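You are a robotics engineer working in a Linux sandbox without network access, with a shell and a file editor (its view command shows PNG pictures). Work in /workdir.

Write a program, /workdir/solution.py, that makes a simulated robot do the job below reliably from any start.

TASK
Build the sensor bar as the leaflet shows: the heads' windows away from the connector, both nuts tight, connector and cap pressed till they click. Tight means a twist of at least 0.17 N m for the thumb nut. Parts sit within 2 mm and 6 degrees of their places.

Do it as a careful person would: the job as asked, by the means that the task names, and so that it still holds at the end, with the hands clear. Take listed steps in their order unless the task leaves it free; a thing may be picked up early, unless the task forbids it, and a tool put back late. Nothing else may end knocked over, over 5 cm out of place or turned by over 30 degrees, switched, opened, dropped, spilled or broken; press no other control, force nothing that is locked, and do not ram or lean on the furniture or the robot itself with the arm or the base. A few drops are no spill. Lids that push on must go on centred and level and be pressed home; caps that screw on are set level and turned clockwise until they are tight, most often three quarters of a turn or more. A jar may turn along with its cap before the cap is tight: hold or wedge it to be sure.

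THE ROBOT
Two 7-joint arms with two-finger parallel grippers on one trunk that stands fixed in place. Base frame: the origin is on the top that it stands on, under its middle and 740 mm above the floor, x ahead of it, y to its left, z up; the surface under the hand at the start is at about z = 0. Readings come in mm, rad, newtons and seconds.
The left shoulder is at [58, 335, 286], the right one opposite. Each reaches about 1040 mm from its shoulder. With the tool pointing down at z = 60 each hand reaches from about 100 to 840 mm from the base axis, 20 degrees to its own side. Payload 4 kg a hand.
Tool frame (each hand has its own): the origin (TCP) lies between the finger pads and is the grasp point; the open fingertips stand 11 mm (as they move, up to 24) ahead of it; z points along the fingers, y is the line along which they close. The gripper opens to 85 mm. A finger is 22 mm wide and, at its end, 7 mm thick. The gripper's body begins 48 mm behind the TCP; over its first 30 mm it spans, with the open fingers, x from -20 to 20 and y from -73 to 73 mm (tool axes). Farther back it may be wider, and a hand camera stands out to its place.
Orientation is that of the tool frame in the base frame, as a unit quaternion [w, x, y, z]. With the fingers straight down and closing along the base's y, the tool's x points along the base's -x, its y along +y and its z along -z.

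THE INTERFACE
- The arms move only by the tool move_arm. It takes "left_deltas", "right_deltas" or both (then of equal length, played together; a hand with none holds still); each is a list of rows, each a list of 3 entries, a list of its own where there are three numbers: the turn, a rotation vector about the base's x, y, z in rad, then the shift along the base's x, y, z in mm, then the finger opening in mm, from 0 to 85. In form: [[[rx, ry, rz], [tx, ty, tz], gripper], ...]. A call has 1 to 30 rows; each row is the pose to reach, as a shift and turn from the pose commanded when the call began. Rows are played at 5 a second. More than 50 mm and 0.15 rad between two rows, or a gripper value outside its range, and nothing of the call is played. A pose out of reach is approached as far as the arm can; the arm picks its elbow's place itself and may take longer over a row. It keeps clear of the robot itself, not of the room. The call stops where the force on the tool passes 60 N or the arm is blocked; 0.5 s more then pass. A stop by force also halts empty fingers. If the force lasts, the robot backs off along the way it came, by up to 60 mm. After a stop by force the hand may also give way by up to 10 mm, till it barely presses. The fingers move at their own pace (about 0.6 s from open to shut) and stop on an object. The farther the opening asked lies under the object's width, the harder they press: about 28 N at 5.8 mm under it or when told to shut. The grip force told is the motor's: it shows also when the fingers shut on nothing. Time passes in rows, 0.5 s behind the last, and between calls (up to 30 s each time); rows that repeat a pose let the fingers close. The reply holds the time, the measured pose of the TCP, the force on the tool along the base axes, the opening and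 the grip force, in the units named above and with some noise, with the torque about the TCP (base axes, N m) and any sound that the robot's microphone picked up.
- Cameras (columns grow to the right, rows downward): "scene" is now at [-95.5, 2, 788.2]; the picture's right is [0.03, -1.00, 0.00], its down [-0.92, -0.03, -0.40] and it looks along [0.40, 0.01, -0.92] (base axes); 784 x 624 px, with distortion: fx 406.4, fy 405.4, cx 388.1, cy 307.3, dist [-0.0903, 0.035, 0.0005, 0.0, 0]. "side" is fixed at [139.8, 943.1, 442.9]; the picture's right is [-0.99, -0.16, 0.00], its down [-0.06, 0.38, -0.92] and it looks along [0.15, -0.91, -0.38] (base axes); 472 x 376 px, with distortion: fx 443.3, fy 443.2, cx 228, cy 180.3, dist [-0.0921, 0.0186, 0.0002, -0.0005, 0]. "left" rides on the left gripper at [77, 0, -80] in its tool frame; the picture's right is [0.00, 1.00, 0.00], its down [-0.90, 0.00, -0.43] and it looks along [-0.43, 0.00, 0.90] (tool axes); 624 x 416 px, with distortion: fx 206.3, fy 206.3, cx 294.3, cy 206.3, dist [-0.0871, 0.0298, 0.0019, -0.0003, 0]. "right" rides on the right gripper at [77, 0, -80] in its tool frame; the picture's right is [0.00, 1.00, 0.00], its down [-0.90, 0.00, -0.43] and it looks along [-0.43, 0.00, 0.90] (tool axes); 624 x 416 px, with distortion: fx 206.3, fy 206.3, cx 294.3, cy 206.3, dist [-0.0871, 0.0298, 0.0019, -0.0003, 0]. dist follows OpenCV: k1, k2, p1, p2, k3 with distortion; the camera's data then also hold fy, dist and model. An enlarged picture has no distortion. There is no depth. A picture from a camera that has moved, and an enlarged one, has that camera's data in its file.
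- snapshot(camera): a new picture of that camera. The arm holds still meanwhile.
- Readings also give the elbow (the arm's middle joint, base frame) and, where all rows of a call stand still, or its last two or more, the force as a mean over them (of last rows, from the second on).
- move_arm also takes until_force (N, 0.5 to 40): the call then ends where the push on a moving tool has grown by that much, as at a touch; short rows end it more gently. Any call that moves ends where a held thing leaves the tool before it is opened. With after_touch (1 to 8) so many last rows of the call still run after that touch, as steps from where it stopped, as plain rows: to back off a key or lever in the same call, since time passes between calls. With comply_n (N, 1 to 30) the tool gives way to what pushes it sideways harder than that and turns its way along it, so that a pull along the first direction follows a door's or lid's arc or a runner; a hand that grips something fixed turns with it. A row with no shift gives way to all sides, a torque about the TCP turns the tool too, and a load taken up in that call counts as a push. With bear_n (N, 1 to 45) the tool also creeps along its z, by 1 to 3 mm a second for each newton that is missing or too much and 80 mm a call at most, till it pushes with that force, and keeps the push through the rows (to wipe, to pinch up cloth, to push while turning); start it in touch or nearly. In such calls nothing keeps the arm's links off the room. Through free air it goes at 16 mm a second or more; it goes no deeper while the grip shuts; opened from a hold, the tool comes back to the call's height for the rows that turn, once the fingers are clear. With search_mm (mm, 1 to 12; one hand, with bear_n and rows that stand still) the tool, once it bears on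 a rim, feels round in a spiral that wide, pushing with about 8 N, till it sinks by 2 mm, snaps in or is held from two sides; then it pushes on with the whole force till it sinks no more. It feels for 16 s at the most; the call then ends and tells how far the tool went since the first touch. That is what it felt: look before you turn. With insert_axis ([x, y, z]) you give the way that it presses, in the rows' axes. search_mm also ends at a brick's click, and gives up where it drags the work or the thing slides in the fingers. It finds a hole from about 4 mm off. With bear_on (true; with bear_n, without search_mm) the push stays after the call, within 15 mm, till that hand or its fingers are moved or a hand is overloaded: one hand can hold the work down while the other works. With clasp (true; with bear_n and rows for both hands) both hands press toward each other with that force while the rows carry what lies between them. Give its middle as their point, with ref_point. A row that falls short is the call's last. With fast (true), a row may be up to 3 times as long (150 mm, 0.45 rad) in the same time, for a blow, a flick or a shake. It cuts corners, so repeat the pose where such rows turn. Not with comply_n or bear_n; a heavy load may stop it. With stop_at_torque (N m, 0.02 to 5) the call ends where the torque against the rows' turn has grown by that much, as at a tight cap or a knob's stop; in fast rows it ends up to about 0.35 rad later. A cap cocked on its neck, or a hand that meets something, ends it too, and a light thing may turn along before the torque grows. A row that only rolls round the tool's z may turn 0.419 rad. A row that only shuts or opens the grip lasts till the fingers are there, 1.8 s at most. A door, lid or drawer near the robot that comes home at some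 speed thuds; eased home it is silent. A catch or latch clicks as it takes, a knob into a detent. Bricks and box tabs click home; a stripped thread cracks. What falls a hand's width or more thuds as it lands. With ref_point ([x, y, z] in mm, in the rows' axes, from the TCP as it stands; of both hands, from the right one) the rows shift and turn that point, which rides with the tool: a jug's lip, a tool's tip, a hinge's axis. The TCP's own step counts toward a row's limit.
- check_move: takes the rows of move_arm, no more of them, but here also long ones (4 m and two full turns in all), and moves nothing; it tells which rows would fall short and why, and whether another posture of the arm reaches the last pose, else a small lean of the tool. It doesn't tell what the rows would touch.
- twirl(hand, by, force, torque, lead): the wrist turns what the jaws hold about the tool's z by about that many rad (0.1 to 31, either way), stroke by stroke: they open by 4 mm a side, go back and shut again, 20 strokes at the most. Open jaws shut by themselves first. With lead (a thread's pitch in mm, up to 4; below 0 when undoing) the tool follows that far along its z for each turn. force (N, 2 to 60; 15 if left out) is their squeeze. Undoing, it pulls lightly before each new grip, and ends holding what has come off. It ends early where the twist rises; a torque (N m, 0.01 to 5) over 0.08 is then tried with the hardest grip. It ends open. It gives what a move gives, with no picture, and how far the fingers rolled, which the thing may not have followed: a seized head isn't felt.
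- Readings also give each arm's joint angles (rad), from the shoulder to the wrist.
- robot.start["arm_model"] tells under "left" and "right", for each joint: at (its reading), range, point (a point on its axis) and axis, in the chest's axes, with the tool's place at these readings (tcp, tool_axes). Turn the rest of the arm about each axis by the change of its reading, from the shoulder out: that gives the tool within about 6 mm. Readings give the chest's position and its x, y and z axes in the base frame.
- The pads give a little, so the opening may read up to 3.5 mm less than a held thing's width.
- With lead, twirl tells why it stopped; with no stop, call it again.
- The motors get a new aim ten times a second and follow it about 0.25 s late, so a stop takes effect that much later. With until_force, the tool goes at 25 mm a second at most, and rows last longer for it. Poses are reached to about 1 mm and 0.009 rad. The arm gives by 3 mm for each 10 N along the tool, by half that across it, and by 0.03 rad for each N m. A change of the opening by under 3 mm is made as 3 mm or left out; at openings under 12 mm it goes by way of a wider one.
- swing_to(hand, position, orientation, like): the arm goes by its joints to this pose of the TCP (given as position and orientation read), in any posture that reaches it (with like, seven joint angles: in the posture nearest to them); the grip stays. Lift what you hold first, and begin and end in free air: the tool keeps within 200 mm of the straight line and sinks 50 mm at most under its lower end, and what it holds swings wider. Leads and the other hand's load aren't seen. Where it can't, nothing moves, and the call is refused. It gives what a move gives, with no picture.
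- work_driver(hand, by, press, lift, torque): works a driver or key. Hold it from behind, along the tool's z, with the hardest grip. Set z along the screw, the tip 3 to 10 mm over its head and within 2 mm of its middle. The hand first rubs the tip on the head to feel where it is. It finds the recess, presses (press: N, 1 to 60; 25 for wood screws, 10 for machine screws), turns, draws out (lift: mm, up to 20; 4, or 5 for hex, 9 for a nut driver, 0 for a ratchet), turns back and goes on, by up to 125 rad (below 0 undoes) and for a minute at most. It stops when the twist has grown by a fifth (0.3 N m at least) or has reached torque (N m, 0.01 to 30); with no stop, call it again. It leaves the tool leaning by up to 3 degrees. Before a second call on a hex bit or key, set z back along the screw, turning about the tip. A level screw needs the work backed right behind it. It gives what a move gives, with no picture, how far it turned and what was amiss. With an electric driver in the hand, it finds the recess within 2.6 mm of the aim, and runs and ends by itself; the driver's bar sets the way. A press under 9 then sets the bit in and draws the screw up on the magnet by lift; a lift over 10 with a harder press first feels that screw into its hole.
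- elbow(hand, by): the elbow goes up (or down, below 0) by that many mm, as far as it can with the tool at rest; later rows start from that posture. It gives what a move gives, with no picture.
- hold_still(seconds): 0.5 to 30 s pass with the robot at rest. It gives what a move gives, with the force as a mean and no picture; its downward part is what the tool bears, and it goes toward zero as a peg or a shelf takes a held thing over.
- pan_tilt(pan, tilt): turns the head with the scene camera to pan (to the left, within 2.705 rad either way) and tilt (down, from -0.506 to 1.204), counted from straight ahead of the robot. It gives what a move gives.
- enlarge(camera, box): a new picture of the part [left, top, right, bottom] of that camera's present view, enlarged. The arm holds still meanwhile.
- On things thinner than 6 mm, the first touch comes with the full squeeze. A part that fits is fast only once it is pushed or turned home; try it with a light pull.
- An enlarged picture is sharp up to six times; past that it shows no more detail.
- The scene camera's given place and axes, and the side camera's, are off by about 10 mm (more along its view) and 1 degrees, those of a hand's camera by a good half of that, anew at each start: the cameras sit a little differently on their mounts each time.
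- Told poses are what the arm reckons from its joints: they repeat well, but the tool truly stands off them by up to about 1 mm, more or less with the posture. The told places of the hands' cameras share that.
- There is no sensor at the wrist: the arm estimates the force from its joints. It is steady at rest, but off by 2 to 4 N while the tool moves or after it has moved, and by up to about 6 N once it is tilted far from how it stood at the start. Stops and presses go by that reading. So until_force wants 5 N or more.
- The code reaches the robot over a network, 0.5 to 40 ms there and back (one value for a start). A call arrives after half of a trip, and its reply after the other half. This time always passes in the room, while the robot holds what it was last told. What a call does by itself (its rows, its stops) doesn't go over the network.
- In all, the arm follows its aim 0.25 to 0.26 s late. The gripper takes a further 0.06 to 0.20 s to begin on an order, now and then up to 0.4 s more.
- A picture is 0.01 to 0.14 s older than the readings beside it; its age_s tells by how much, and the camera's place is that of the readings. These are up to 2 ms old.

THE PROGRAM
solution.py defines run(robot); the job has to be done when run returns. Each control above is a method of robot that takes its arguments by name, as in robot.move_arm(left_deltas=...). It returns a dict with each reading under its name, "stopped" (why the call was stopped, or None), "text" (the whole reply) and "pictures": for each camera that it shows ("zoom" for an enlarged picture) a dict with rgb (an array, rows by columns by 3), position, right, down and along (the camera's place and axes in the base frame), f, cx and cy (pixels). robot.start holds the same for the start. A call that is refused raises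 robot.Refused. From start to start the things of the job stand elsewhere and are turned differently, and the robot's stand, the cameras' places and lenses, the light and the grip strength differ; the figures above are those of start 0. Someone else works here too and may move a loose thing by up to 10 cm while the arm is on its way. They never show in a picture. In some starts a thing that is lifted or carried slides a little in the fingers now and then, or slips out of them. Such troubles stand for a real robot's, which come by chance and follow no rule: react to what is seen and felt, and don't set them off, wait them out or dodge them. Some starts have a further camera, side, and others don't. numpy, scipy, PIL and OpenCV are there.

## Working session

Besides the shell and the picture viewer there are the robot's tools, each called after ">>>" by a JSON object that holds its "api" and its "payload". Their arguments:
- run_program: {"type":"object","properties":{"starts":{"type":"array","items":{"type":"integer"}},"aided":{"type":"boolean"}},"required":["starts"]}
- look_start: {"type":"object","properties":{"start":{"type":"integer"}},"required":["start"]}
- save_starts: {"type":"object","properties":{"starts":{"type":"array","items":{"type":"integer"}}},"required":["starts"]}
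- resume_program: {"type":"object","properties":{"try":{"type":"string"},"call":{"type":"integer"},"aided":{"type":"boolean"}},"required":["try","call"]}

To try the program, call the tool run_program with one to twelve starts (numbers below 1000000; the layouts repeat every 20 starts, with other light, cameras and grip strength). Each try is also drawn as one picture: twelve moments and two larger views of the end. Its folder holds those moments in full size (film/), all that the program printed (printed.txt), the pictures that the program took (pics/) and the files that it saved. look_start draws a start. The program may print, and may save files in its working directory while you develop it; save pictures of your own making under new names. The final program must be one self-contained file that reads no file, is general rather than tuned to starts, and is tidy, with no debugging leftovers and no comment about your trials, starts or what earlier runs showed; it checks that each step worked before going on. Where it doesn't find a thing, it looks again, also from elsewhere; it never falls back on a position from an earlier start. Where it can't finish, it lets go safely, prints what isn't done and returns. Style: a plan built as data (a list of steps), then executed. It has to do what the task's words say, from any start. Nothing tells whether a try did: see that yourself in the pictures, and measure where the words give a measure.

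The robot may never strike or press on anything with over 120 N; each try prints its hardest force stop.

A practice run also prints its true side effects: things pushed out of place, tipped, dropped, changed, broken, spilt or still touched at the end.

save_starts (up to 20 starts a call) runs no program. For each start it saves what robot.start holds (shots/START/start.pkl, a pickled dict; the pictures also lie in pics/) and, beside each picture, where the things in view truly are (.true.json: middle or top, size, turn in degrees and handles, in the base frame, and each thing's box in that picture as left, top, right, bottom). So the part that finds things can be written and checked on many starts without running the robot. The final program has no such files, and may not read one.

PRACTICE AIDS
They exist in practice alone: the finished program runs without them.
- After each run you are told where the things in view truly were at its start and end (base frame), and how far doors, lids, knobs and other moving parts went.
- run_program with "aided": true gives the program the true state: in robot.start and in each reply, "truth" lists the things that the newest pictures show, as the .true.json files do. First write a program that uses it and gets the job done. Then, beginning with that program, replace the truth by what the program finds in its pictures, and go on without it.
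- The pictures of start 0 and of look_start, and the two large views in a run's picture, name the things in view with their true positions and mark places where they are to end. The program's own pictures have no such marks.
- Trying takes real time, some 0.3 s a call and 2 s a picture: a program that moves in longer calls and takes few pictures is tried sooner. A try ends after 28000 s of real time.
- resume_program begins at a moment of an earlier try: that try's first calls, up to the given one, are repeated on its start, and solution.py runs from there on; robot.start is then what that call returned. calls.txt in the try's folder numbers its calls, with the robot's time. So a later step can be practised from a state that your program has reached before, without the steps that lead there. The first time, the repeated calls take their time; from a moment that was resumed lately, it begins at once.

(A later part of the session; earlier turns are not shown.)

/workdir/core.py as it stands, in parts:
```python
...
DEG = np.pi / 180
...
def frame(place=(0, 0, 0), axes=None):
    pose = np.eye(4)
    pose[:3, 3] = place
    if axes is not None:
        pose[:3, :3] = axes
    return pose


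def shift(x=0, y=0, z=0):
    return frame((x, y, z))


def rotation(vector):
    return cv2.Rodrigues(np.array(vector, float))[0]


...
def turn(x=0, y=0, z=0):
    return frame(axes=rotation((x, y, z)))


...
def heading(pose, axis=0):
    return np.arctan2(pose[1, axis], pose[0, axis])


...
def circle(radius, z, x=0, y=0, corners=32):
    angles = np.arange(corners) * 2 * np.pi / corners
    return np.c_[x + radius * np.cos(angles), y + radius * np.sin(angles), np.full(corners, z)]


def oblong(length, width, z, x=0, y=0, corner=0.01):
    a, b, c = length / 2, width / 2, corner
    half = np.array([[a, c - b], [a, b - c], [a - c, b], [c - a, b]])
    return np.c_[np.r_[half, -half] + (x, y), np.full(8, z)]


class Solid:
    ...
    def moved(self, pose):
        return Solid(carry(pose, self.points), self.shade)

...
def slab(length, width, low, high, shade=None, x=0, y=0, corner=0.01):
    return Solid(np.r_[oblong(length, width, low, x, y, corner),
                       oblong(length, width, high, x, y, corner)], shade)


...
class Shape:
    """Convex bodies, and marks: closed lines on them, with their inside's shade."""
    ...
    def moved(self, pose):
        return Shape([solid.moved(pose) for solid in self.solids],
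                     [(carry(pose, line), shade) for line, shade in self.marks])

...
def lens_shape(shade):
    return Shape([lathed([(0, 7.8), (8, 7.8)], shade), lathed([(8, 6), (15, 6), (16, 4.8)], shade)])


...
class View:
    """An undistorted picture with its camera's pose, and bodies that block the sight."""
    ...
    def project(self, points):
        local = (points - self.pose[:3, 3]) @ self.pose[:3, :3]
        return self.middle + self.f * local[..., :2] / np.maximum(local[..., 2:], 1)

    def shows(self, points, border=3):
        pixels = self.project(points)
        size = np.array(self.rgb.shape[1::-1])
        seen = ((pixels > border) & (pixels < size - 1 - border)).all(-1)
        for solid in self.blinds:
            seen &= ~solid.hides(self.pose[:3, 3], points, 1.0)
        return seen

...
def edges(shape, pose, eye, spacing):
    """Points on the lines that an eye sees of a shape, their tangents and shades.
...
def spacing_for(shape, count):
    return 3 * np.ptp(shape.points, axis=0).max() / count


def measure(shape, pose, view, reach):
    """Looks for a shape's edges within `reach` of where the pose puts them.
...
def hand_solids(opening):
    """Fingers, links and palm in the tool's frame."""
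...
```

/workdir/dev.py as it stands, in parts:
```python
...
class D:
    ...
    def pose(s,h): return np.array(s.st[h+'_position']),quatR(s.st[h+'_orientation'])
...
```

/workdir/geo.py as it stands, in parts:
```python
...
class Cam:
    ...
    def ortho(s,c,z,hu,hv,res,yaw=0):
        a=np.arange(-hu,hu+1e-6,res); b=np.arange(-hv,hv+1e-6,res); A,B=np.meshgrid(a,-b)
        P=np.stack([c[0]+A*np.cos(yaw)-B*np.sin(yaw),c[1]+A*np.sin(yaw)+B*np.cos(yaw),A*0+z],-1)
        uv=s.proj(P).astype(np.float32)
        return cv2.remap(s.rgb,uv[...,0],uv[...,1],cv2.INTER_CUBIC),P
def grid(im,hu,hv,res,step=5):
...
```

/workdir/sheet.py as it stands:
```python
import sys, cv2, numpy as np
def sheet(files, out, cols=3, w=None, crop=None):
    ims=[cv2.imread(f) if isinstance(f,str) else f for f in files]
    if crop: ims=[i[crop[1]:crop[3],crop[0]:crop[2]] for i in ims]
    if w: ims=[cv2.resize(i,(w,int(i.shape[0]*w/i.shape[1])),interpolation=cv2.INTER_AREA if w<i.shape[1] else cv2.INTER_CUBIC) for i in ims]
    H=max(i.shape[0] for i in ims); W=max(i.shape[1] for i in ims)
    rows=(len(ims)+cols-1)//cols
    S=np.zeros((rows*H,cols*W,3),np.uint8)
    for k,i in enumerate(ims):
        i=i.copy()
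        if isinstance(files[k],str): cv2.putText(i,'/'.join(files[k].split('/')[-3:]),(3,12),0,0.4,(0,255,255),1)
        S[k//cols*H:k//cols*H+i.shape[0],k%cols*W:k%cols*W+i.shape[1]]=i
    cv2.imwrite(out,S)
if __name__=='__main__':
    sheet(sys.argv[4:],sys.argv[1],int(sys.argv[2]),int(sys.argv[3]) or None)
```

>>> {"api": "run_program", "payload": {"starts": [0,7], "aided": true}}

```text
start 0: the program ran to its end; ended at 19 s after 14 calls; force stops 0; side effects: none; picture: runs/008_start0/film.png
truly, at the start (base frame, mm): circuit board middle [286.0, 346.0, 17.0], turned -65.0 degrees; light baffle middle [516.0, 384.0, 12.0], turned -63.0 degrees; cover plate middle [212.0, 317.0, 16.0], turned -65.0 degrees; sensor head middle [195.0, -126.0, 24.0], turned -103.0 degrees; red lens middle [459.0, -377.0, 8.0], turned -130.0 degrees; sensor head middle [184.0, -174.0, 24.0], turned -103.0 degrees; green lens middle [176.0, -27.0, 8.0], turned 98.0 degrees; sensor head middle [172.0, -223.0, 24.0], turned -103.0 degrees; yellow lens middle [466.0, -155.0, 8.0], turned 59.0 degrees; sensor head middle [161.0, -272.0, 24.0], turned -103.0 degrees; purple lens middle [437.0, -4.0, 8.0], turned -10.0 degrees; thumb nut middle [209.0, 19.0, 7.0], turned -9.0 degrees; thumb nut middle [423.0, -73.0, 7.0], turned 135.0 degrees; round connector middle [110.0, -402.0, 10.0], turned 4.0 degrees; connector cap middle [367.0, -49.0, 7.0], turned 179.0 degrees; leaflet middle [611.0, -48.0, 133.0], turned -94.0 degrees
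truly, at the end (base frame, mm): circuit board middle [286.0, 346.0, 17.0], turned -65.0 degrees; light baffle middle [516.0, 384.0, 12.0], turned -63.0 degrees; cover plate middle [212.0, 317.0, 16.0], turned -65.0 degrees; sensor head middle [195.0, -126.0, 24.0], turned -103.0 degrees; red lens middle [459.0, -377.0, 8.0], turned -130.0 degrees; sensor head middle [184.0, -174.0, 24.0], turned -103.0 degrees; green lens middle [176.0, -27.0, 8.0], turned 98.0 degrees; sensor head middle [172.0, -223.0, 24.0], turned -103.0 degrees; yellow lens middle [466.0, -155.0, 8.0], turned 59.0 degrees; sensor head middle [161.0, -272.0, 24.0], turned -103.0 degrees; purple lens middle [437.0, -4.0, 8.0], turned -10.0 degrees; thumb nut middle [209.0, 19.0, 7.0], turned -9.0 degrees; thumb nut middle [423.0, -73.0, 7.0], turned 135.0 degrees; round connector middle [110.0, -402.0, 10.0], turned 4.0 degrees; connector cap middle [367.0, -49.0, 7.0], turned 179.0 degrees
left 2 [ 0.05 -0.    0.07  0.   -0.02  0.    0.03] 2.1
right 2 [ 0.07 -0.    0.09  0.   -0.04  0.    0.04] 2.7
['stopped', 'text', 'taken', 'truth', 'pictures'] {'position': array([-95.1,   0. , 788.4]), 'right': array([ 0.001, -1.   ,  0.   ]), 'down': array([-9.170e-01, -9.000e-04, -3.989e-01]), 'along': array([ 3.989e-01,  4.000e-04, -9.170e-01]), 'f': 406.4, 'cx': 388.1, 'cy': 307.3, 'fy': 405.4, 'dist': array([-0.0903,  0.035 ,  0.0005,  0.    ,  0.    ]), 'model': 'radial', 'age_s': 0.034}
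{'position': array([-95.1,   0. , 788.4]), 'right': array([ 9.e-04, -1.e+00,  0.e+00]), 'down': array([-9.170e-01, -9.000e-04, -3.989e-01]), 'along': array([ 3.989e-01,  4.000e-04, -9.170e-01]), 'f': 1337.2, 'cx': -601.9, 'cy': 201.1, 'age_s': 0.027}

start 7: the program ran to its end; ended at 16 s after 15 calls; force stops 0; side effects: none; picture: runs/008_start7/film.png
truly, at the start (base frame, mm): circuit board middle [241.0, 78.0, 17.0], turned -64.0 degrees; light baffle middle [434.0, 130.0, 12.0], turned -41.0 degrees; cover plate middle [167.0, 48.0, 16.0], turned -64.0 degrees; sensor head middle [247.0, -441.0, 24.0], turned -90.0 degrees; red lens middle [176.0, -424.0, 8.0], turned -127.0 degrees; sensor head middle [247.0, -491.0, 24.0], turned -90.0 degrees; green lens middle [420.0, -203.0, 8.0], turned 100.0 degrees; sensor head middle [247.0, -541.0, 24.0], turned -90.0 degrees; yellow lens middle [438.0, -455.0, 8.0], turned -112.0 degrees; sensor head middle [246.0, -591.0, 24.0], turned -90.0 degrees; purple lens middle [232.0, -726.0, 8.0], turned 21.0 degrees; thumb nut middle [170.0, -477.0, 7.0], turned -135.0 degrees; thumb nut middle [161.0, -309.0, 7.0], turned -115.0 degrees; round connector middle [523.0, -533.0, 10.0], turned -70.0 degrees; connector cap middle [466.0, -573.0, 7.0], turned 90.0 degrees; plate rest middle [203.0, 65.0, 6.0], turned -64.0 degrees
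truly, at the end (base frame, mm): circuit board middle [241.0, 78.0, 17.0], turned -64.0 degrees; light baffle middle [434.0, 130.0, 12.0], turned -41.0 degrees; cover plate middle [167.0, 48.0, 16.0], turned -64.0 degrees; sensor head middle [247.0, -441.0, 24.0], turned -90.0 degrees; red lens middle [176.0, -424.0, 8.0], turned -127.0 degrees; sensor head middle [247.0, -491.0, 24.0], turned -90.0 degrees; green lens middle [420.0, -203.0, 8.0], turned 100.0 degrees; sensor head middle [247.0, -541.0, 24.0], turned -90.0 degrees; yellow lens middle [438.0, -455.0, 8.0], turned -112.0 degrees; sensor head middle [246.0, -591.0, 24.0], turned -90.0 degrees; purple lens middle [232.0, -726.0, 8.0], turned 21.0 degrees; thumb nut middle [170.0, -477.0, 7.0], turned -135.0 degrees; thumb nut middle [161.0, -309.0, 7.0], turned -115.0 degrees; round connector middle [523.0, -533.0, 10.0], turned -70.0 degrees; connector cap middle [466.0, -573.0, 7.0], turned 90.0 degrees
left 4 [ 0.04 -0.    0.05  0.   -0.02 -0.    0.01] 3.2
right 1 [ 0.05 -0.    0.06  0.   -0.02 -0.    0.02] 1.1
['stopped', 'text', 'taken', 'truth', 'pictures'] {'position': array([-9.520e+01, -1.000e-01,  7.883e+02]), 'right': array([-0.001, -1.   ,  0.   ]), 'down': array([-9.174e-01,  9.000e-04, -3.980e-01]), 'along': array([ 3.980e-01, -4.000e-04, -9.174e-01]), 'f': 354.1, 'cx': 388.1, 'cy': 307.3, 'fy': 353.2, 'dist': array([-0.0903,  0.035 ,  0.0005,  0.    ,  0.    ]), 'model': 'radial', 'age_s': 0.018}
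{'position': array([-9.520e+01, -1.000e-01,  7.883e+02]), 'right': array([-9.e-04, -1.e+00,  0.e+00]), 'down': array([-9.174e-01,  8.000e-04, -3.980e-01]), 'along': array([ 3.980e-01, -4.000e-04, -9.174e-01]), 'f': 1166.1, 'cx': -602.3, 'cy': 201.6, 'age_s': 0.025}
```

```bash
cd /workdir && ls runs/008_start0/pics runs/008_start7/pics | head -40; python3 sheet.py v/a.png 2 784 runs/008_start0/pics/*scene.png runs/008_start7/pics/*scene.png; python3 -c "
import pickle
for s in range(20):
    st=pickle.load(open(f'shots/{s}/start.pkl','rb')); p=st['pictures']['scene']; print(s,p['rgb'].shape,p['f'],p['cx'],p['cy'],p['position'],p['dist'][:2],st['pictures']['left']['rgb'].shape,st['pictures']['left']['f'],st['pictures']['left']['cx'],st['pictures']['right']['f'])"
```

```text
runs/008_start0/pics:
000_left.json
000_left.png
000_right.json
000_right.png
000_scene.json
000_scene.png
000_side.json
000_side.png
008_scene.json
008_scene.png
009_zoom.json
009_zoom.png
010_zoom.json
010_zoom.png
011_zoom.json
011_zoom.png
012_zoom.json
012_zoom.png
013_zoom.json
013_zoom.png
014_zoom.json
014_zoom.png
015_zoom.json
015_zoom.png
016_zoom.json
016_zoom.png

runs/008_start7/pics:
000_left.json
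000_left.png
000_right.json
000_right.png
000_scene.json
000_scene.png
000_side.json
000_side.png
009_scene.json
009_scene.png
010_zoom.json
0 (624, 784, 3) 406.4 388.1 307.3 [-95.5   2.  788.2] [-0.0903  0.035 ] (416, 624, 3) 206.3 294.3 206.3
1 (624, 784, 3) 356.3 388.1 307.3 [-97.   -1.5 787.1] [-0.0903  0.035 ] (416, 624, 3) 206.3 294.3 206.3
2 (624, 784, 3) 357.8 388.1 307.3 [-89.    7.6 793.7] [-0.0903  0.035 ] (416, 624, 3) 206.3 294.3 206.3
3 (624, 784, 3) 351.4 388.1 307.3 [-86.9   5.  795.4] [-0.0903  0.035 ] (416, 624, 3) 206.3 294.3 206.3
4 (624, 784, 3) 335.3 388.1 307.3 [-90.2  21.6 795.2] [-0.0903  0.035 ] (416, 624, 3) 206.3 294.3 206.3
5 (624, 784, 3) 404.1 388.1 307.3 [-88.6  -1.7 793.8] [-0.0903  0.035 ] (416, 624, 3) 206.3 294.3 206.3
6 (624, 784, 3) 338.0 388.1 307.3 [-99.    6.8 785.9] [-0.0903  0.035 ] (416, 624, 3) 206.3 294.3 206.3
7 (624, 784, 3) 354.1 388.1 307.3 [-99.4 -37.  793.3] [-0.0903  0.035 ] (416, 624, 3) 206.3 294.3 206.3
8 (624, 784, 3) 333.5 388.1 307.3 [-90.1  -9.9 793. ] [-0.0903  0.035 ] (416, 624, 3) 206.3 294.3 206.3
9 (624, 784, 3) 362.8 388.1 307.3 [-100.9   24.   787.7] [-0.0903  0.035 ] (416, 624, 3) 206.3 294.3 206.3
10 (624, 784, 3) 431.3 388.1 307.3 [-92.5   3.5 790.5] [-0.0903  0.035 ] (416, 624, 3) 206.3 294.3 206.3
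11 (624, 784, 3) 373.2 388.1 307.3 [-85.4  34.8 801.6] [-0.0903  0.035 ] (416, 624, 3) 206.3 294.3 206.3
12 (624, 784, 3) 346.9 388.1 307.3 [-80.7  21.8 804.7] [-0.0903  0.035 ] (416, 624, 3) 206.3 294.3 206.3
13 (624, 784, 3) 368.4 388.1 307.3 [-93.8 -14.2 790.6] [-0.0903  0.035 ] (416, 624, 3) 206.3 294.3 206.3
14 (624, 784, 3) 325.4 388.1 307.3 [-94.4 -13.7 790.1] [-0.0903  0.035 ] (416, 624, 3) 206.3 294.3 206.3
15 (624, 784, 3) 433.7 388.1 307.3 [-88.2   9.7 794.7] [-0.0903  0.035 ] (416, 624, 3) 206.3 294.3 206.3
16 (624, 784, 3) 431.1 388.1 307.3 [-95.  -15.5 789.9] [-0.0903  0.035 ] (416, 624, 3) 206.3 294.3 206.3
17 (624, 784, 3) 406.9 388.1 307.3 [-93.4  -2.4 786.6] [-0.0903  0.035 ] (416, 624, 3) 206.3 294.3 206.3
18 (624, 784, 3) 317.5 388.1 307.3 [-91.3 -11.4 792.2] [-0.0903  0.035 ] (416, 624, 3) 206.3 294.3 206.3
19 (624, 784, 3) 422.7 388.1 307.3 [-87.    2.7 795.2] [-0.0903  0.035 ] (416, 624, 3) 206.3 294.3 206.3
```

View /workdir/v/a.png

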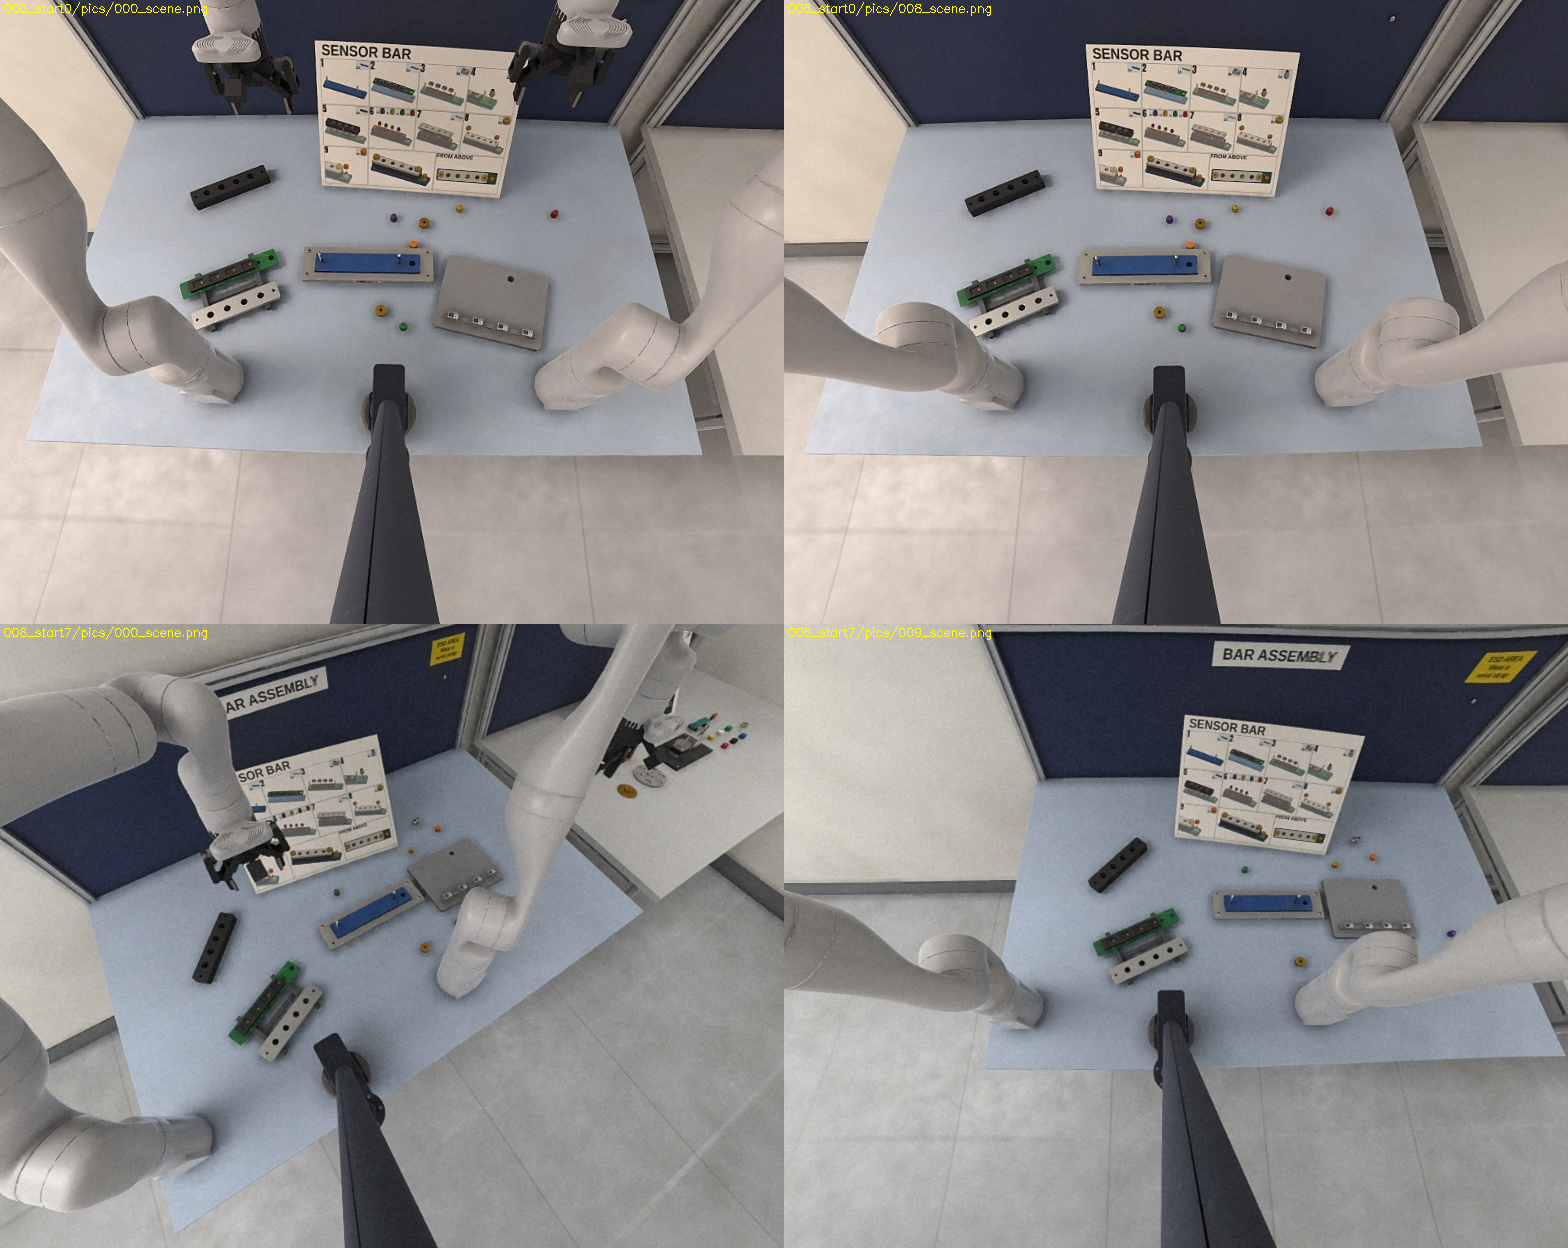

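```bash
cd /workdir && cat > dbg.py <<'EOF'
from core import *
import pickle,json,glob,time
from sheet import sheet
np.set_printoptions(precision=2,suppress=True,linewidth=170)
def draw(view,shape,pose,im=None,col=(0,255,255),k=1,n=220):
    if im is None: im=cv2.resize(np.ascontiguousarray(view.rgb[...,::-1]).astype(np.uint8),None,fx=k,fy=k,interpolation=cv2.INTER_CUBIC)
    p,t,s=edges(shape,pose,view.pose[:3,3],spacing_for(shape,n)); p=p[view.shows(p)]
    for u in view.project(p): cv2.circle(im,tuple(np.round(((u+.5)*k-.5)*8).astype(int)),5,col,-1,cv2.LINE_AA,3)
    return im
def crop(view,pts,im,k=1,pad=15,size=None):
    u=view.project(pts)*k; lo=np.maximum(u.min(0)-pad,0).astype(int); hi=(u.max(0)+pad).astype(int)
    c=im[lo[1]:hi[1],lo[0]:hi[0]]
    if c.size==0: c=im
    if size: s=size/max(c.shape[:2]); c=cv2.resize(c,None,fx=s,fy=s,interpolation=cv2.INTER_CUBIC)
    return c
def pp(P): return '%s yaw %.1f tilt %.1f'%(P[:3,3],heading(P)/DEG,np.arccos(np.clip(P[2,2],-1,1))/DEG)
EOF
python3 -c "
from dbg import *
L=pickle.load(open('runs/005_start0/log.pkl','rb')); E=pickle.load(open('E5.pkl','rb')); print(E)
for i,e in enumerate(L): print(i,e['tag'],e['cam'],e['pic']['position'],e['pic']['along'].round(2),e['pic']['f'])
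"
```

```text
{'right': array([-6.33, -1.86, -3.06,  0.  ,  0.  ,  0.  ]), 'left': array([-4.1 , -5.88, -2.45,  0.01, -0.01, -0.  ])}
0 jig right [267.8  50.1 191.6] [ 0.43 -0.   -0.9 ] 309.6
1 jig right [261.6  -4.  189.8] [ 0.31  0.31 -0.9 ] 258.4
2 jig right [314.7 -26.7 191.1] [ 0.01  0.43 -0.9 ] 251.0
3 jig right [315.1 -26.5 250.6] [ 0.    0.43 -0.9 ] 306.0
4 jig right [238.1  49.5 250.5] [ 0.43 -0.   -0.9 ] 437.3
5 jig right [315.1 126.3 251.2] [ 0.   -0.43 -0.9 ] 307.3
6 jig right [314.8 127.1 191. ] [-0.   -0.43 -0.9 ] 250.2
7 jig right [261.9 104.9 191.1] [ 0.3  -0.31 -0.9 ] 259.2
8 jig right [279.3  50.8 216.5] [ 0.01 -0.   -1.  ] 385.3
9 jigend right [282.8 -28.8 175.5] [ 0.43 -0.   -0.9 ] 486.3
10 jigend right [239.1 -29.7 176.6] [ 0.43  0.   -0.9 ] 566.6
11 jigend right [201.  -30.3 125.4] [ 0.71  0.   -0.7 ] 547.7
12 jigend right [284.7 135.2 176.5] [ 0.43 -0.   -0.9 ] 479.9
13 jigend right [237.7 135.5 176.2] [ 0.43  0.   -0.9 ] 566.6
14 jigend right [200.5 134.3 123.7] [ 0.72  0.   -0.7 ] 539.9
15 head right [ 131.4 -108.1  150.9] [ 0.42 -0.1  -0.9 ] 1179.6
16 head right [ 179.6 -109.3  151.2] [ 0.43 -0.09 -0.9 ] 1012.5
17 nut right [346.6 -71.9 125.8] [ 0.43 -0.   -0.9 ] 1266.0
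18 lens right [346.6 -71.9 125.8] [ 0.43 -0.   -0.9 ] 1434.0
19 cap right [346.6 -71.9 125.8] [ 0.43 -0.   -0.9 ] 1262.6
20 nut right [413.7 -73.5 151.6] [ 0.43  0.   -0.9 ] 1233.1
21 lens right [413.7 -73.5 151.6] [ 0.43  0.   -0.9 ] 1423.3
22 cap right [413.7 -73.5 151.6] [ 0.43  0.   -0.9 ] 1241.2
23 conn right [ 182.4 -419.9  199.9] [ 0.44  0.   -0.9 ] 1225.2
24 jig left [267.7  50.8 189.3] [ 0.43 -0.01 -0.9 ] 307.1
25 jig left [260.4 103.4 189.7] [ 0.31 -0.3  -0.9 ] 258.4
26 jig left [314.7 126.9 189.7] [ 0.   -0.43 -0.9 ] 251.0
27 jig left [314.3 126.7 250.1] [ 0.   -0.43 -0.9 ] 308.6
28 jig left [237.9  49.4 250.1] [ 0.43  0.   -0.9 ] 437.4
29 jig left [315.3 -25.9 249.8] [ 0.    0.43 -0.9 ] 306.2
30 jig left [314.9 -26.1 189.9] [ 0.    0.43 -0.9 ] 251.7
31 jig left [260.5  -4.  190.4] [ 0.3   0.3  -0.91] 260.9
32 jig left [278.8  49.2 214.4] [ 0.01  0.01 -1.  ] 382.8
33 jigend left [282.4 -29.8 174.1] [ 0.43 -0.   -0.9 ] 483.4
34 jigend left [237.7 -30.3 175.8] [ 0.43 -0.   -0.9 ] 570.7
35 jigend left [200.2 -31.  124.2] [ 0.71  0.   -0.7 ] 543.6
36 jigend left [284.  134.5 175.3] [ 0.42  0.   -0.91] 483.4
37 jigend left [238.4 135.5 174.7] [ 0.43 -0.   -0.9 ] 558.6
38 jigend left [199.9 135.1 124.4] [ 0.71 -0.   -0.7 ] 544.2
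39 board left [250.6 405.8 155.1] [ 0.39  0.19 -0.9 ] 366.7
40 board left [196.  381.  154.7] [ 0.39  0.18 -0.9 ] 504.1
41 board left [279.8 343.4 154.7] [ 0.39  0.18 -0.9 ] 366.7
42 board left [226.1 317.4 155.5] [ 0.39  0.18 -0.9 ] 504.1
43 board left [308.1 280.1 154.7] [ 0.4   0.18 -0.9 ] 366.7
44 board left [255.8 253.7 154.8] [ 0.39  0.18 -0.9 ] 501.0
45 cover left [195.3 349.3 154.9] [ 0.39  0.19 -0.9 ] 379.3
46 cover left [192.8 349.9 156.2] [ 0.38  0.19 -0.91] 374.2
47 cover left [205.4 314.1 154.6] [ 0.39  0.18 -0.9 ] 366.7
48 cover left [201.5 312.2 155.2] [ 0.39  0.18 -0.9 ] 367.1
49 cover left [235.  249.9 154.6] [ 0.39  0.18 -0.9 ] 365.1
50 cover left [188.9 227.7 155.6] [ 0.38  0.18 -0.91] 487.6
51 baffle left [476.6 442.9 154.5] [ 0.39  0.2  -0.9 ] 365.1
52 baffle left [424.3 415.7 154.5] [ 0.38  0.19 -0.9 ] 498.0
53 baffle left [509.7 380.9 155.1] [ 0.39  0.2  -0.9 ] 366.7
54 baffle left [456.4 353.6 155.2] [ 0.38  0.19 -0.91] 498.0
55 baffle left [541.8 318.8 154.3] [ 0.38  0.2  -0.9 ] 365.1
56 baffle left [489.2 291.5 154.7] [ 0.38  0.19 -0.91] 494.4
```

```bash
cd /workdir && cat > t2.py <<'EOF'
from dbg import *
L=pickle.load(open('runs/005_start0/log.pkl','rb')); E=pickle.load(open('E5.pkl','rb'))
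def V(i):
    e=L[i]; x=E[e['cam']]; v=View(e['pic'],frame(x[:3],rotation(x[3:])))
    v.tool=v.told@inv(CAMERA); v.blinds=[s.moved(v.tool) for s in hand_solids(85)]; return v
def P(x,y,z,yaw): return shift(x,y,z)@turn(z=yaw*DEG)
if __name__=='__main__':
  ims=[]
  S=(3,3,.5,.01,.01,.05)
  for name,shape,g,ids in [('jig',JIG,P(315,65,0,-90),[0,4,9,11,14]),
    ('board',BOARD,P(286,346,12,-65)@shift(-15),[39,41,44]),('cover',COVER,P(212,317,12,-65),[47,50]),('baffle',BAFFLE,P(516,384,0,-63),[53,54]),
    ('head',HEAD,P(195,-126,19,-103),[15,16]),('nut',NUT,P(423,-73,0,0),[17,20]),('lens',lens_shape(PURPLE),P(437,-4,0,0),[18,21]),('cap',CAP,P(367,-49,0,0),[19,22]),
    ('conn',CONNECTOR,P(110,-402,9.5,4)@turn(y=np.pi/2)@shift(z=-14),[23])]:
    for i in ids:
        v=V(i); t=time.time(); f=fit(shape,g,[v],S); print(name,i,pp(f.pose),'%.2f'%f.score,f.count,'%.2fs'%(time.time()-t))
        ims.append(draw(v,shape,f.pose))
    f=fit(shape,g,[V(i) for i in ids],(3,3,3,.03,.03,.05)); print('   all',pp(f.pose),'%.2f'%f.score)
  sheet(ims[:12],'v/a.png',3); sheet(ims[12:],'v/b.png',3)
EOF
python3 t2.py
```

```text
jig 0 [315.31  66.26   1.67] yaw -90.0 tilt 0.7 0.70 375 0.06s
jig 4 [315.94  66.51   0.58] yaw -90.7 tilt 1.5 0.65 375 0.04s
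jig 9 [315.38  65.27   1.55] yaw -90.3 tilt 1.6 0.59 203 0.03s
jig 11 [314.56  64.77   1.55] yaw -90.2 tilt 0.3 0.62 196 0.06s
jig 14 [314.42  66.93   1.25] yaw -89.9 tilt 0.3 0.67 195 0.05s
   all [315.72  65.87   0.61] yaw -90.0 tilt 1.1 0.40
board 39 [279.23 360.72  11.45] yaw -65.2 tilt 0.4 0.57 225 0.03s
board 41 [279.29 360.77  11.6 ] yaw -65.2 tilt 0.3 0.50 313 0.03s
board 44 [280.01 360.81  11.18] yaw -64.8 tilt 1.0 0.51 190 0.03s
   all [279.25 360.85  11.72] yaw -65.2 tilt 0.2 0.49
cover 47 [211.55 318.73  11.9 ] yaw -65.2 tilt 0.3 0.92 263 0.03s
cover 50 [211.71 318.88  12.16] yaw -65.2 tilt 0.4 0.96 164 0.02s
   all [211.6  318.79  12.12] yaw -65.2 tilt 0.3 0.88
baffle 53 [514.51 384.62  -0.01] yaw -63.1 tilt 0.2 0.88 279 0.03s
baffle 54 [515.19 384.78  -0.22] yaw -63.1 tilt 0.1 0.83 279 0.03s
   all [515.25 385.02  -0.03] yaw -63.1 tilt 2.0 0.78
head 15 [ 195.96 -125.1    19.68] yaw -103.9 tilt 0.8 0.89 522 0.04s
head 16 [ 195.6  -124.78   20.18] yaw -104.1 tilt 0.1 0.96 522 0.04s
   all [ 195.63 -124.97   20.19] yaw -103.9 tilt 0.8 0.92
nut 17 [424.48 -71.96  -0.36] yaw 0.8 tilt 0.3 0.54 385 0.04s
nut 20 [423.71 -72.11   0.17] yaw 0.8 tilt 0.7 0.67 385 0.03s
   all [424.69 -71.77   0.16] yaw 0.2 tilt 3.2 0.64
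lens 18 [438.32  -1.88   0.3 ] yaw 0.6 tilt 0.3 0.38 166 0.03s
lens 21 [437.96  -1.82   0.22] yaw -0.0 tilt 0.2 0.26 469 0.04s
   all [437.78  -2.42   1.03] yaw 0.4 tilt 0.8 0.30
cap 19 [367.44 -47.97   0.57] yaw -1.1 tilt 0.4 0.67 342 0.03s
cap 22 [367.68 -48.     0.18] yaw -0.5 tilt 0.5 0.76 342 0.03s
   all [367.6  -47.87  -0.22] yaw -0.2 tilt 0.3 0.72
conn 23 [  96.75 -402.79   10.03] yaw -76.2 tilt 90.0 0.74 333 0.04s
   all [  96.95 -402.88   10.61] yaw -76.3 tilt 89.9 0.73
```

View /workdir/v/a.png

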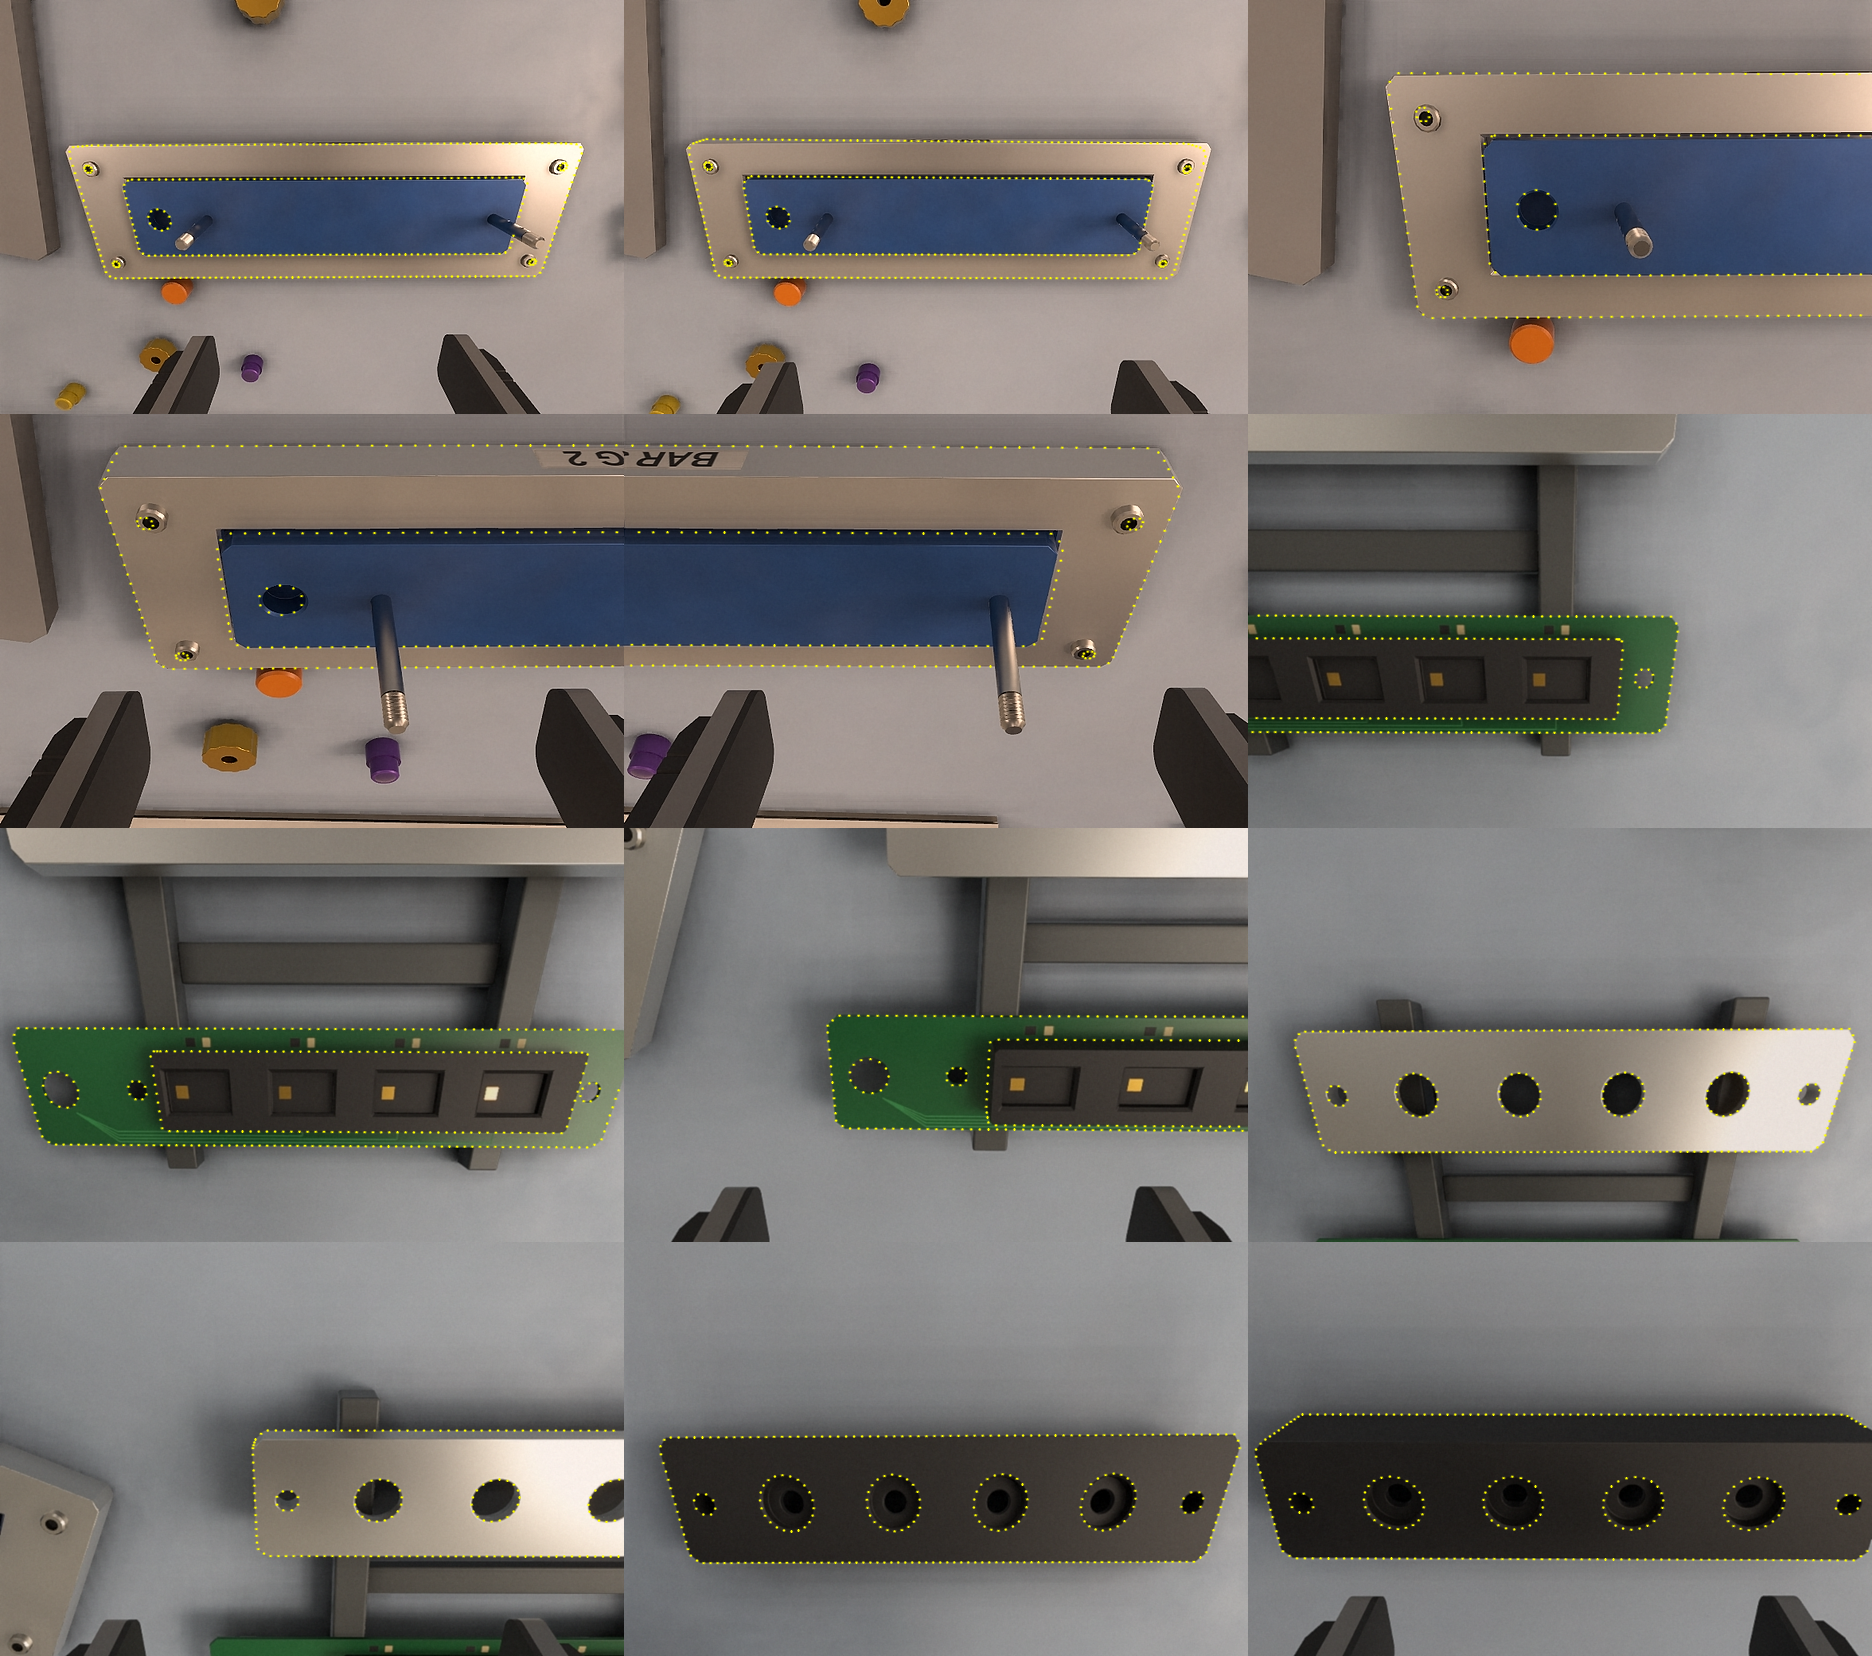

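View /workdir/v/b.png

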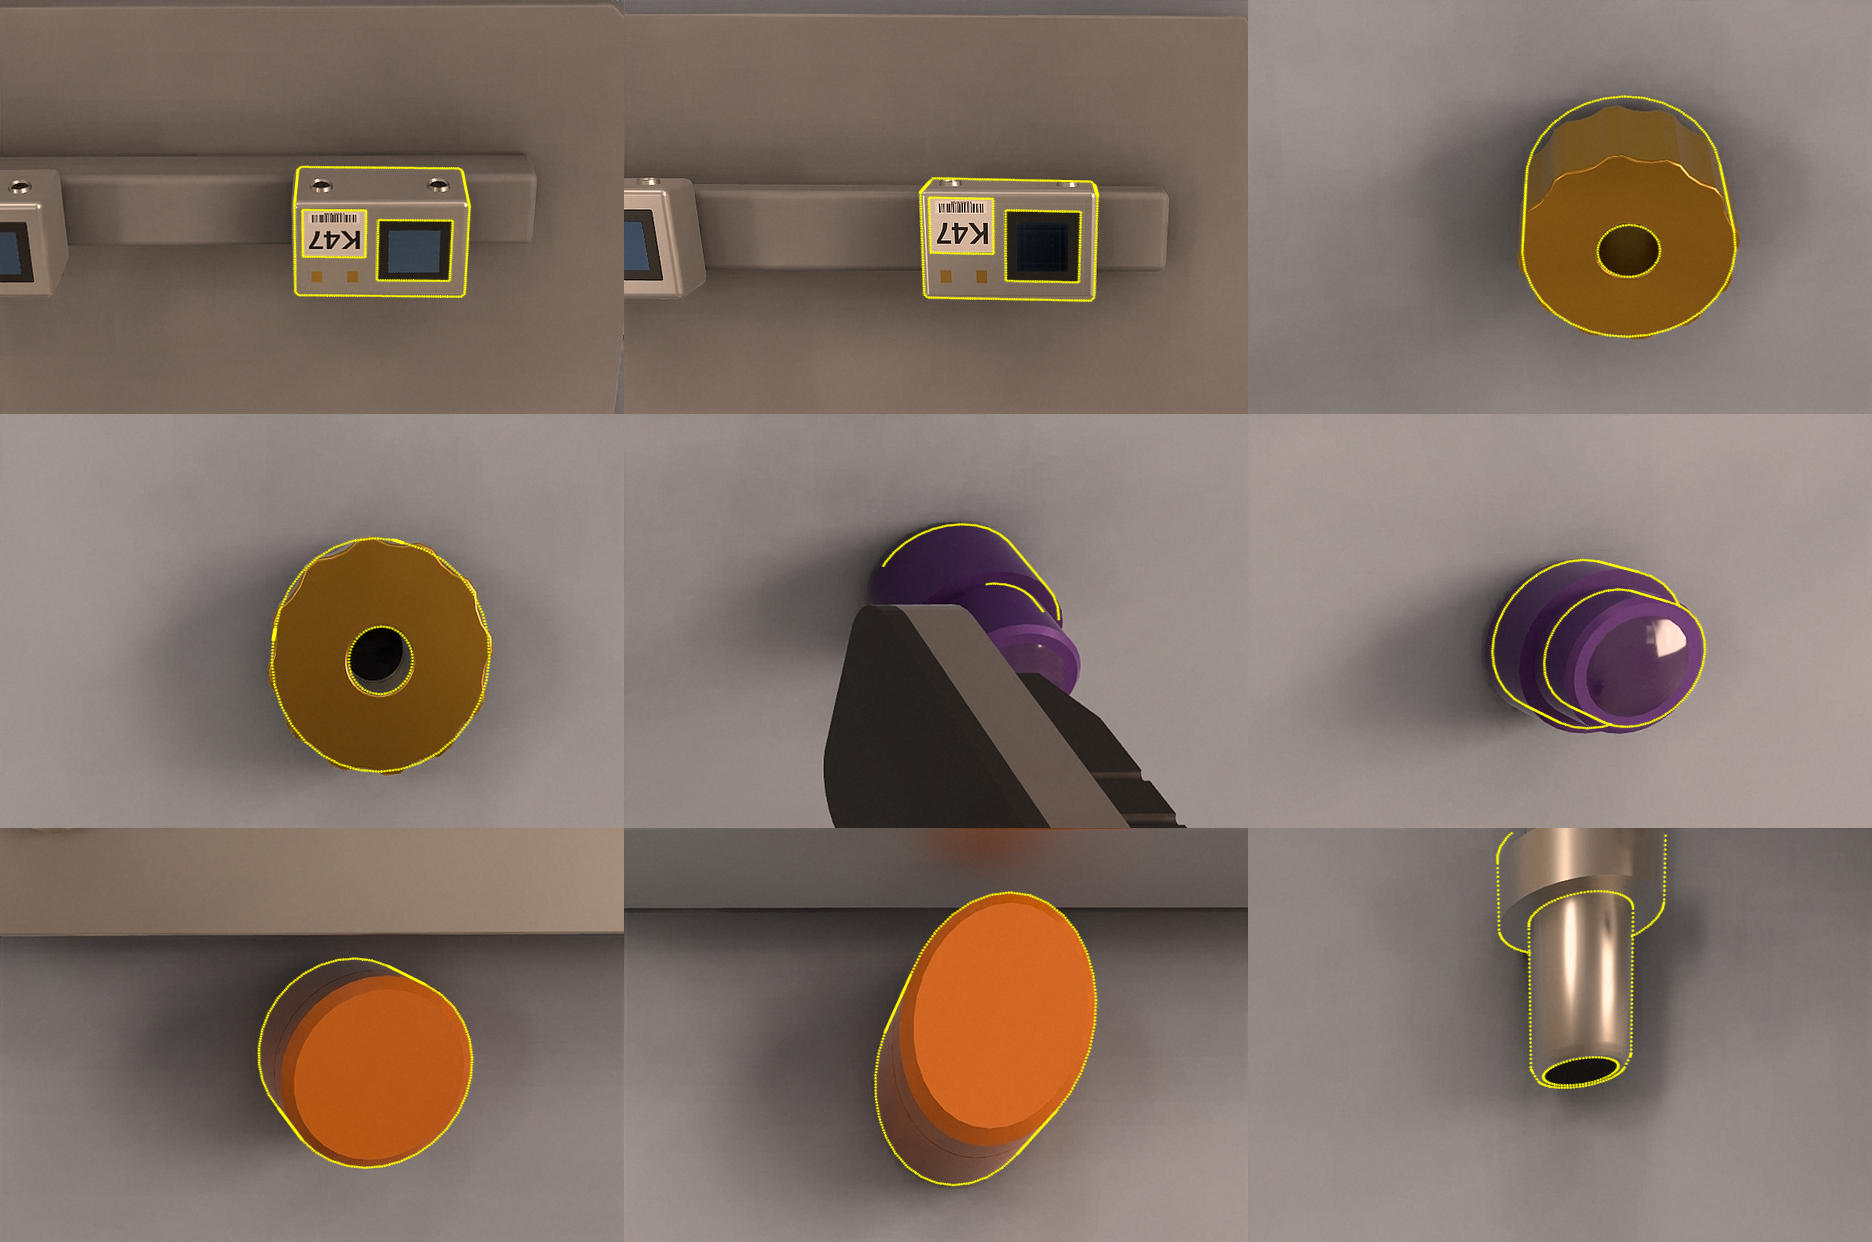

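```bash
cd /workdir && cat > t3.py <<'EOF'
from t2 import *
from geo import Cam,grid
ims=[]
for i,z,c in ((9,15,(315,-60)),(12,15,(315,160)),(9,19,(315,-60)),(12,19,(315,160))):
    e=L[i]; cam=Cam(e['pic'],E['right'])
    im,_=cam.ortho((315.4,c[1]+1.3),z,45,35,.1)
    ims.append(grid(im,45,35,.1))
sheet(ims,'v/a.png',2)
def tune(make,p0,sets,slack,rng=1.5,sig=.2,rounds=2):
    p=dict(p0)
    def cost(p):
        sh=make(**p); tot=[]
        for g,vs in sets:
            f=fit(sh,g,vs,slack,reach=1.5)
            for v in vs:
                _,_,o,c=measure(sh,f.pose,v,.6); tot.append(np.mean(c*np.exp(-(o/sig)**2)))
        return np.mean(tot)
    for r in range(rounds):
        for k in p:
            xs=p[k]+np.linspace(-rng,rng,11)/(1+2*r); cs=[cost({**p,k:x}) for x in xs]; p[k]=round(float(xs[np.argmax(cs)]),2)
        print(p,max(cs))
    return p
if __name__=='__main__':
    def plate(l,w,h,c,pl,pw): return Shape([slab(l,w,0,h,ANY,x=15,corner=c),slab(222,44,15,19,None,x=15,corner=3)],[(circle(1.95, 18, 15 + x, y), DARK) for x in (-128, 128) for y in (-28, 28)]+[(oblong(pl,pw,h,15),DARK)])
    tune(plate,dict(l=276,w=78,h=15,c=3,pl=225,pw=47),[(P(315.4,66.3,0,-90),[V(i)]) for i in (0,1,2,4,8,11,14)],(3,3,1,.02,.02,.05))
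EOF
python3 t3.py
```

```text
{'l': 276.0, 'w': 79.2, 'h': 14.7, 'c': 3.0, 'pl': 225.0, 'pw': 46.4} 0.6437044736319937
{'l': 275.5, 'w': 78.9, 'h': 14.9, 'c': 2.8, 'pl': 224.8, 'pw': 46.4} 0.6641820439596335
```

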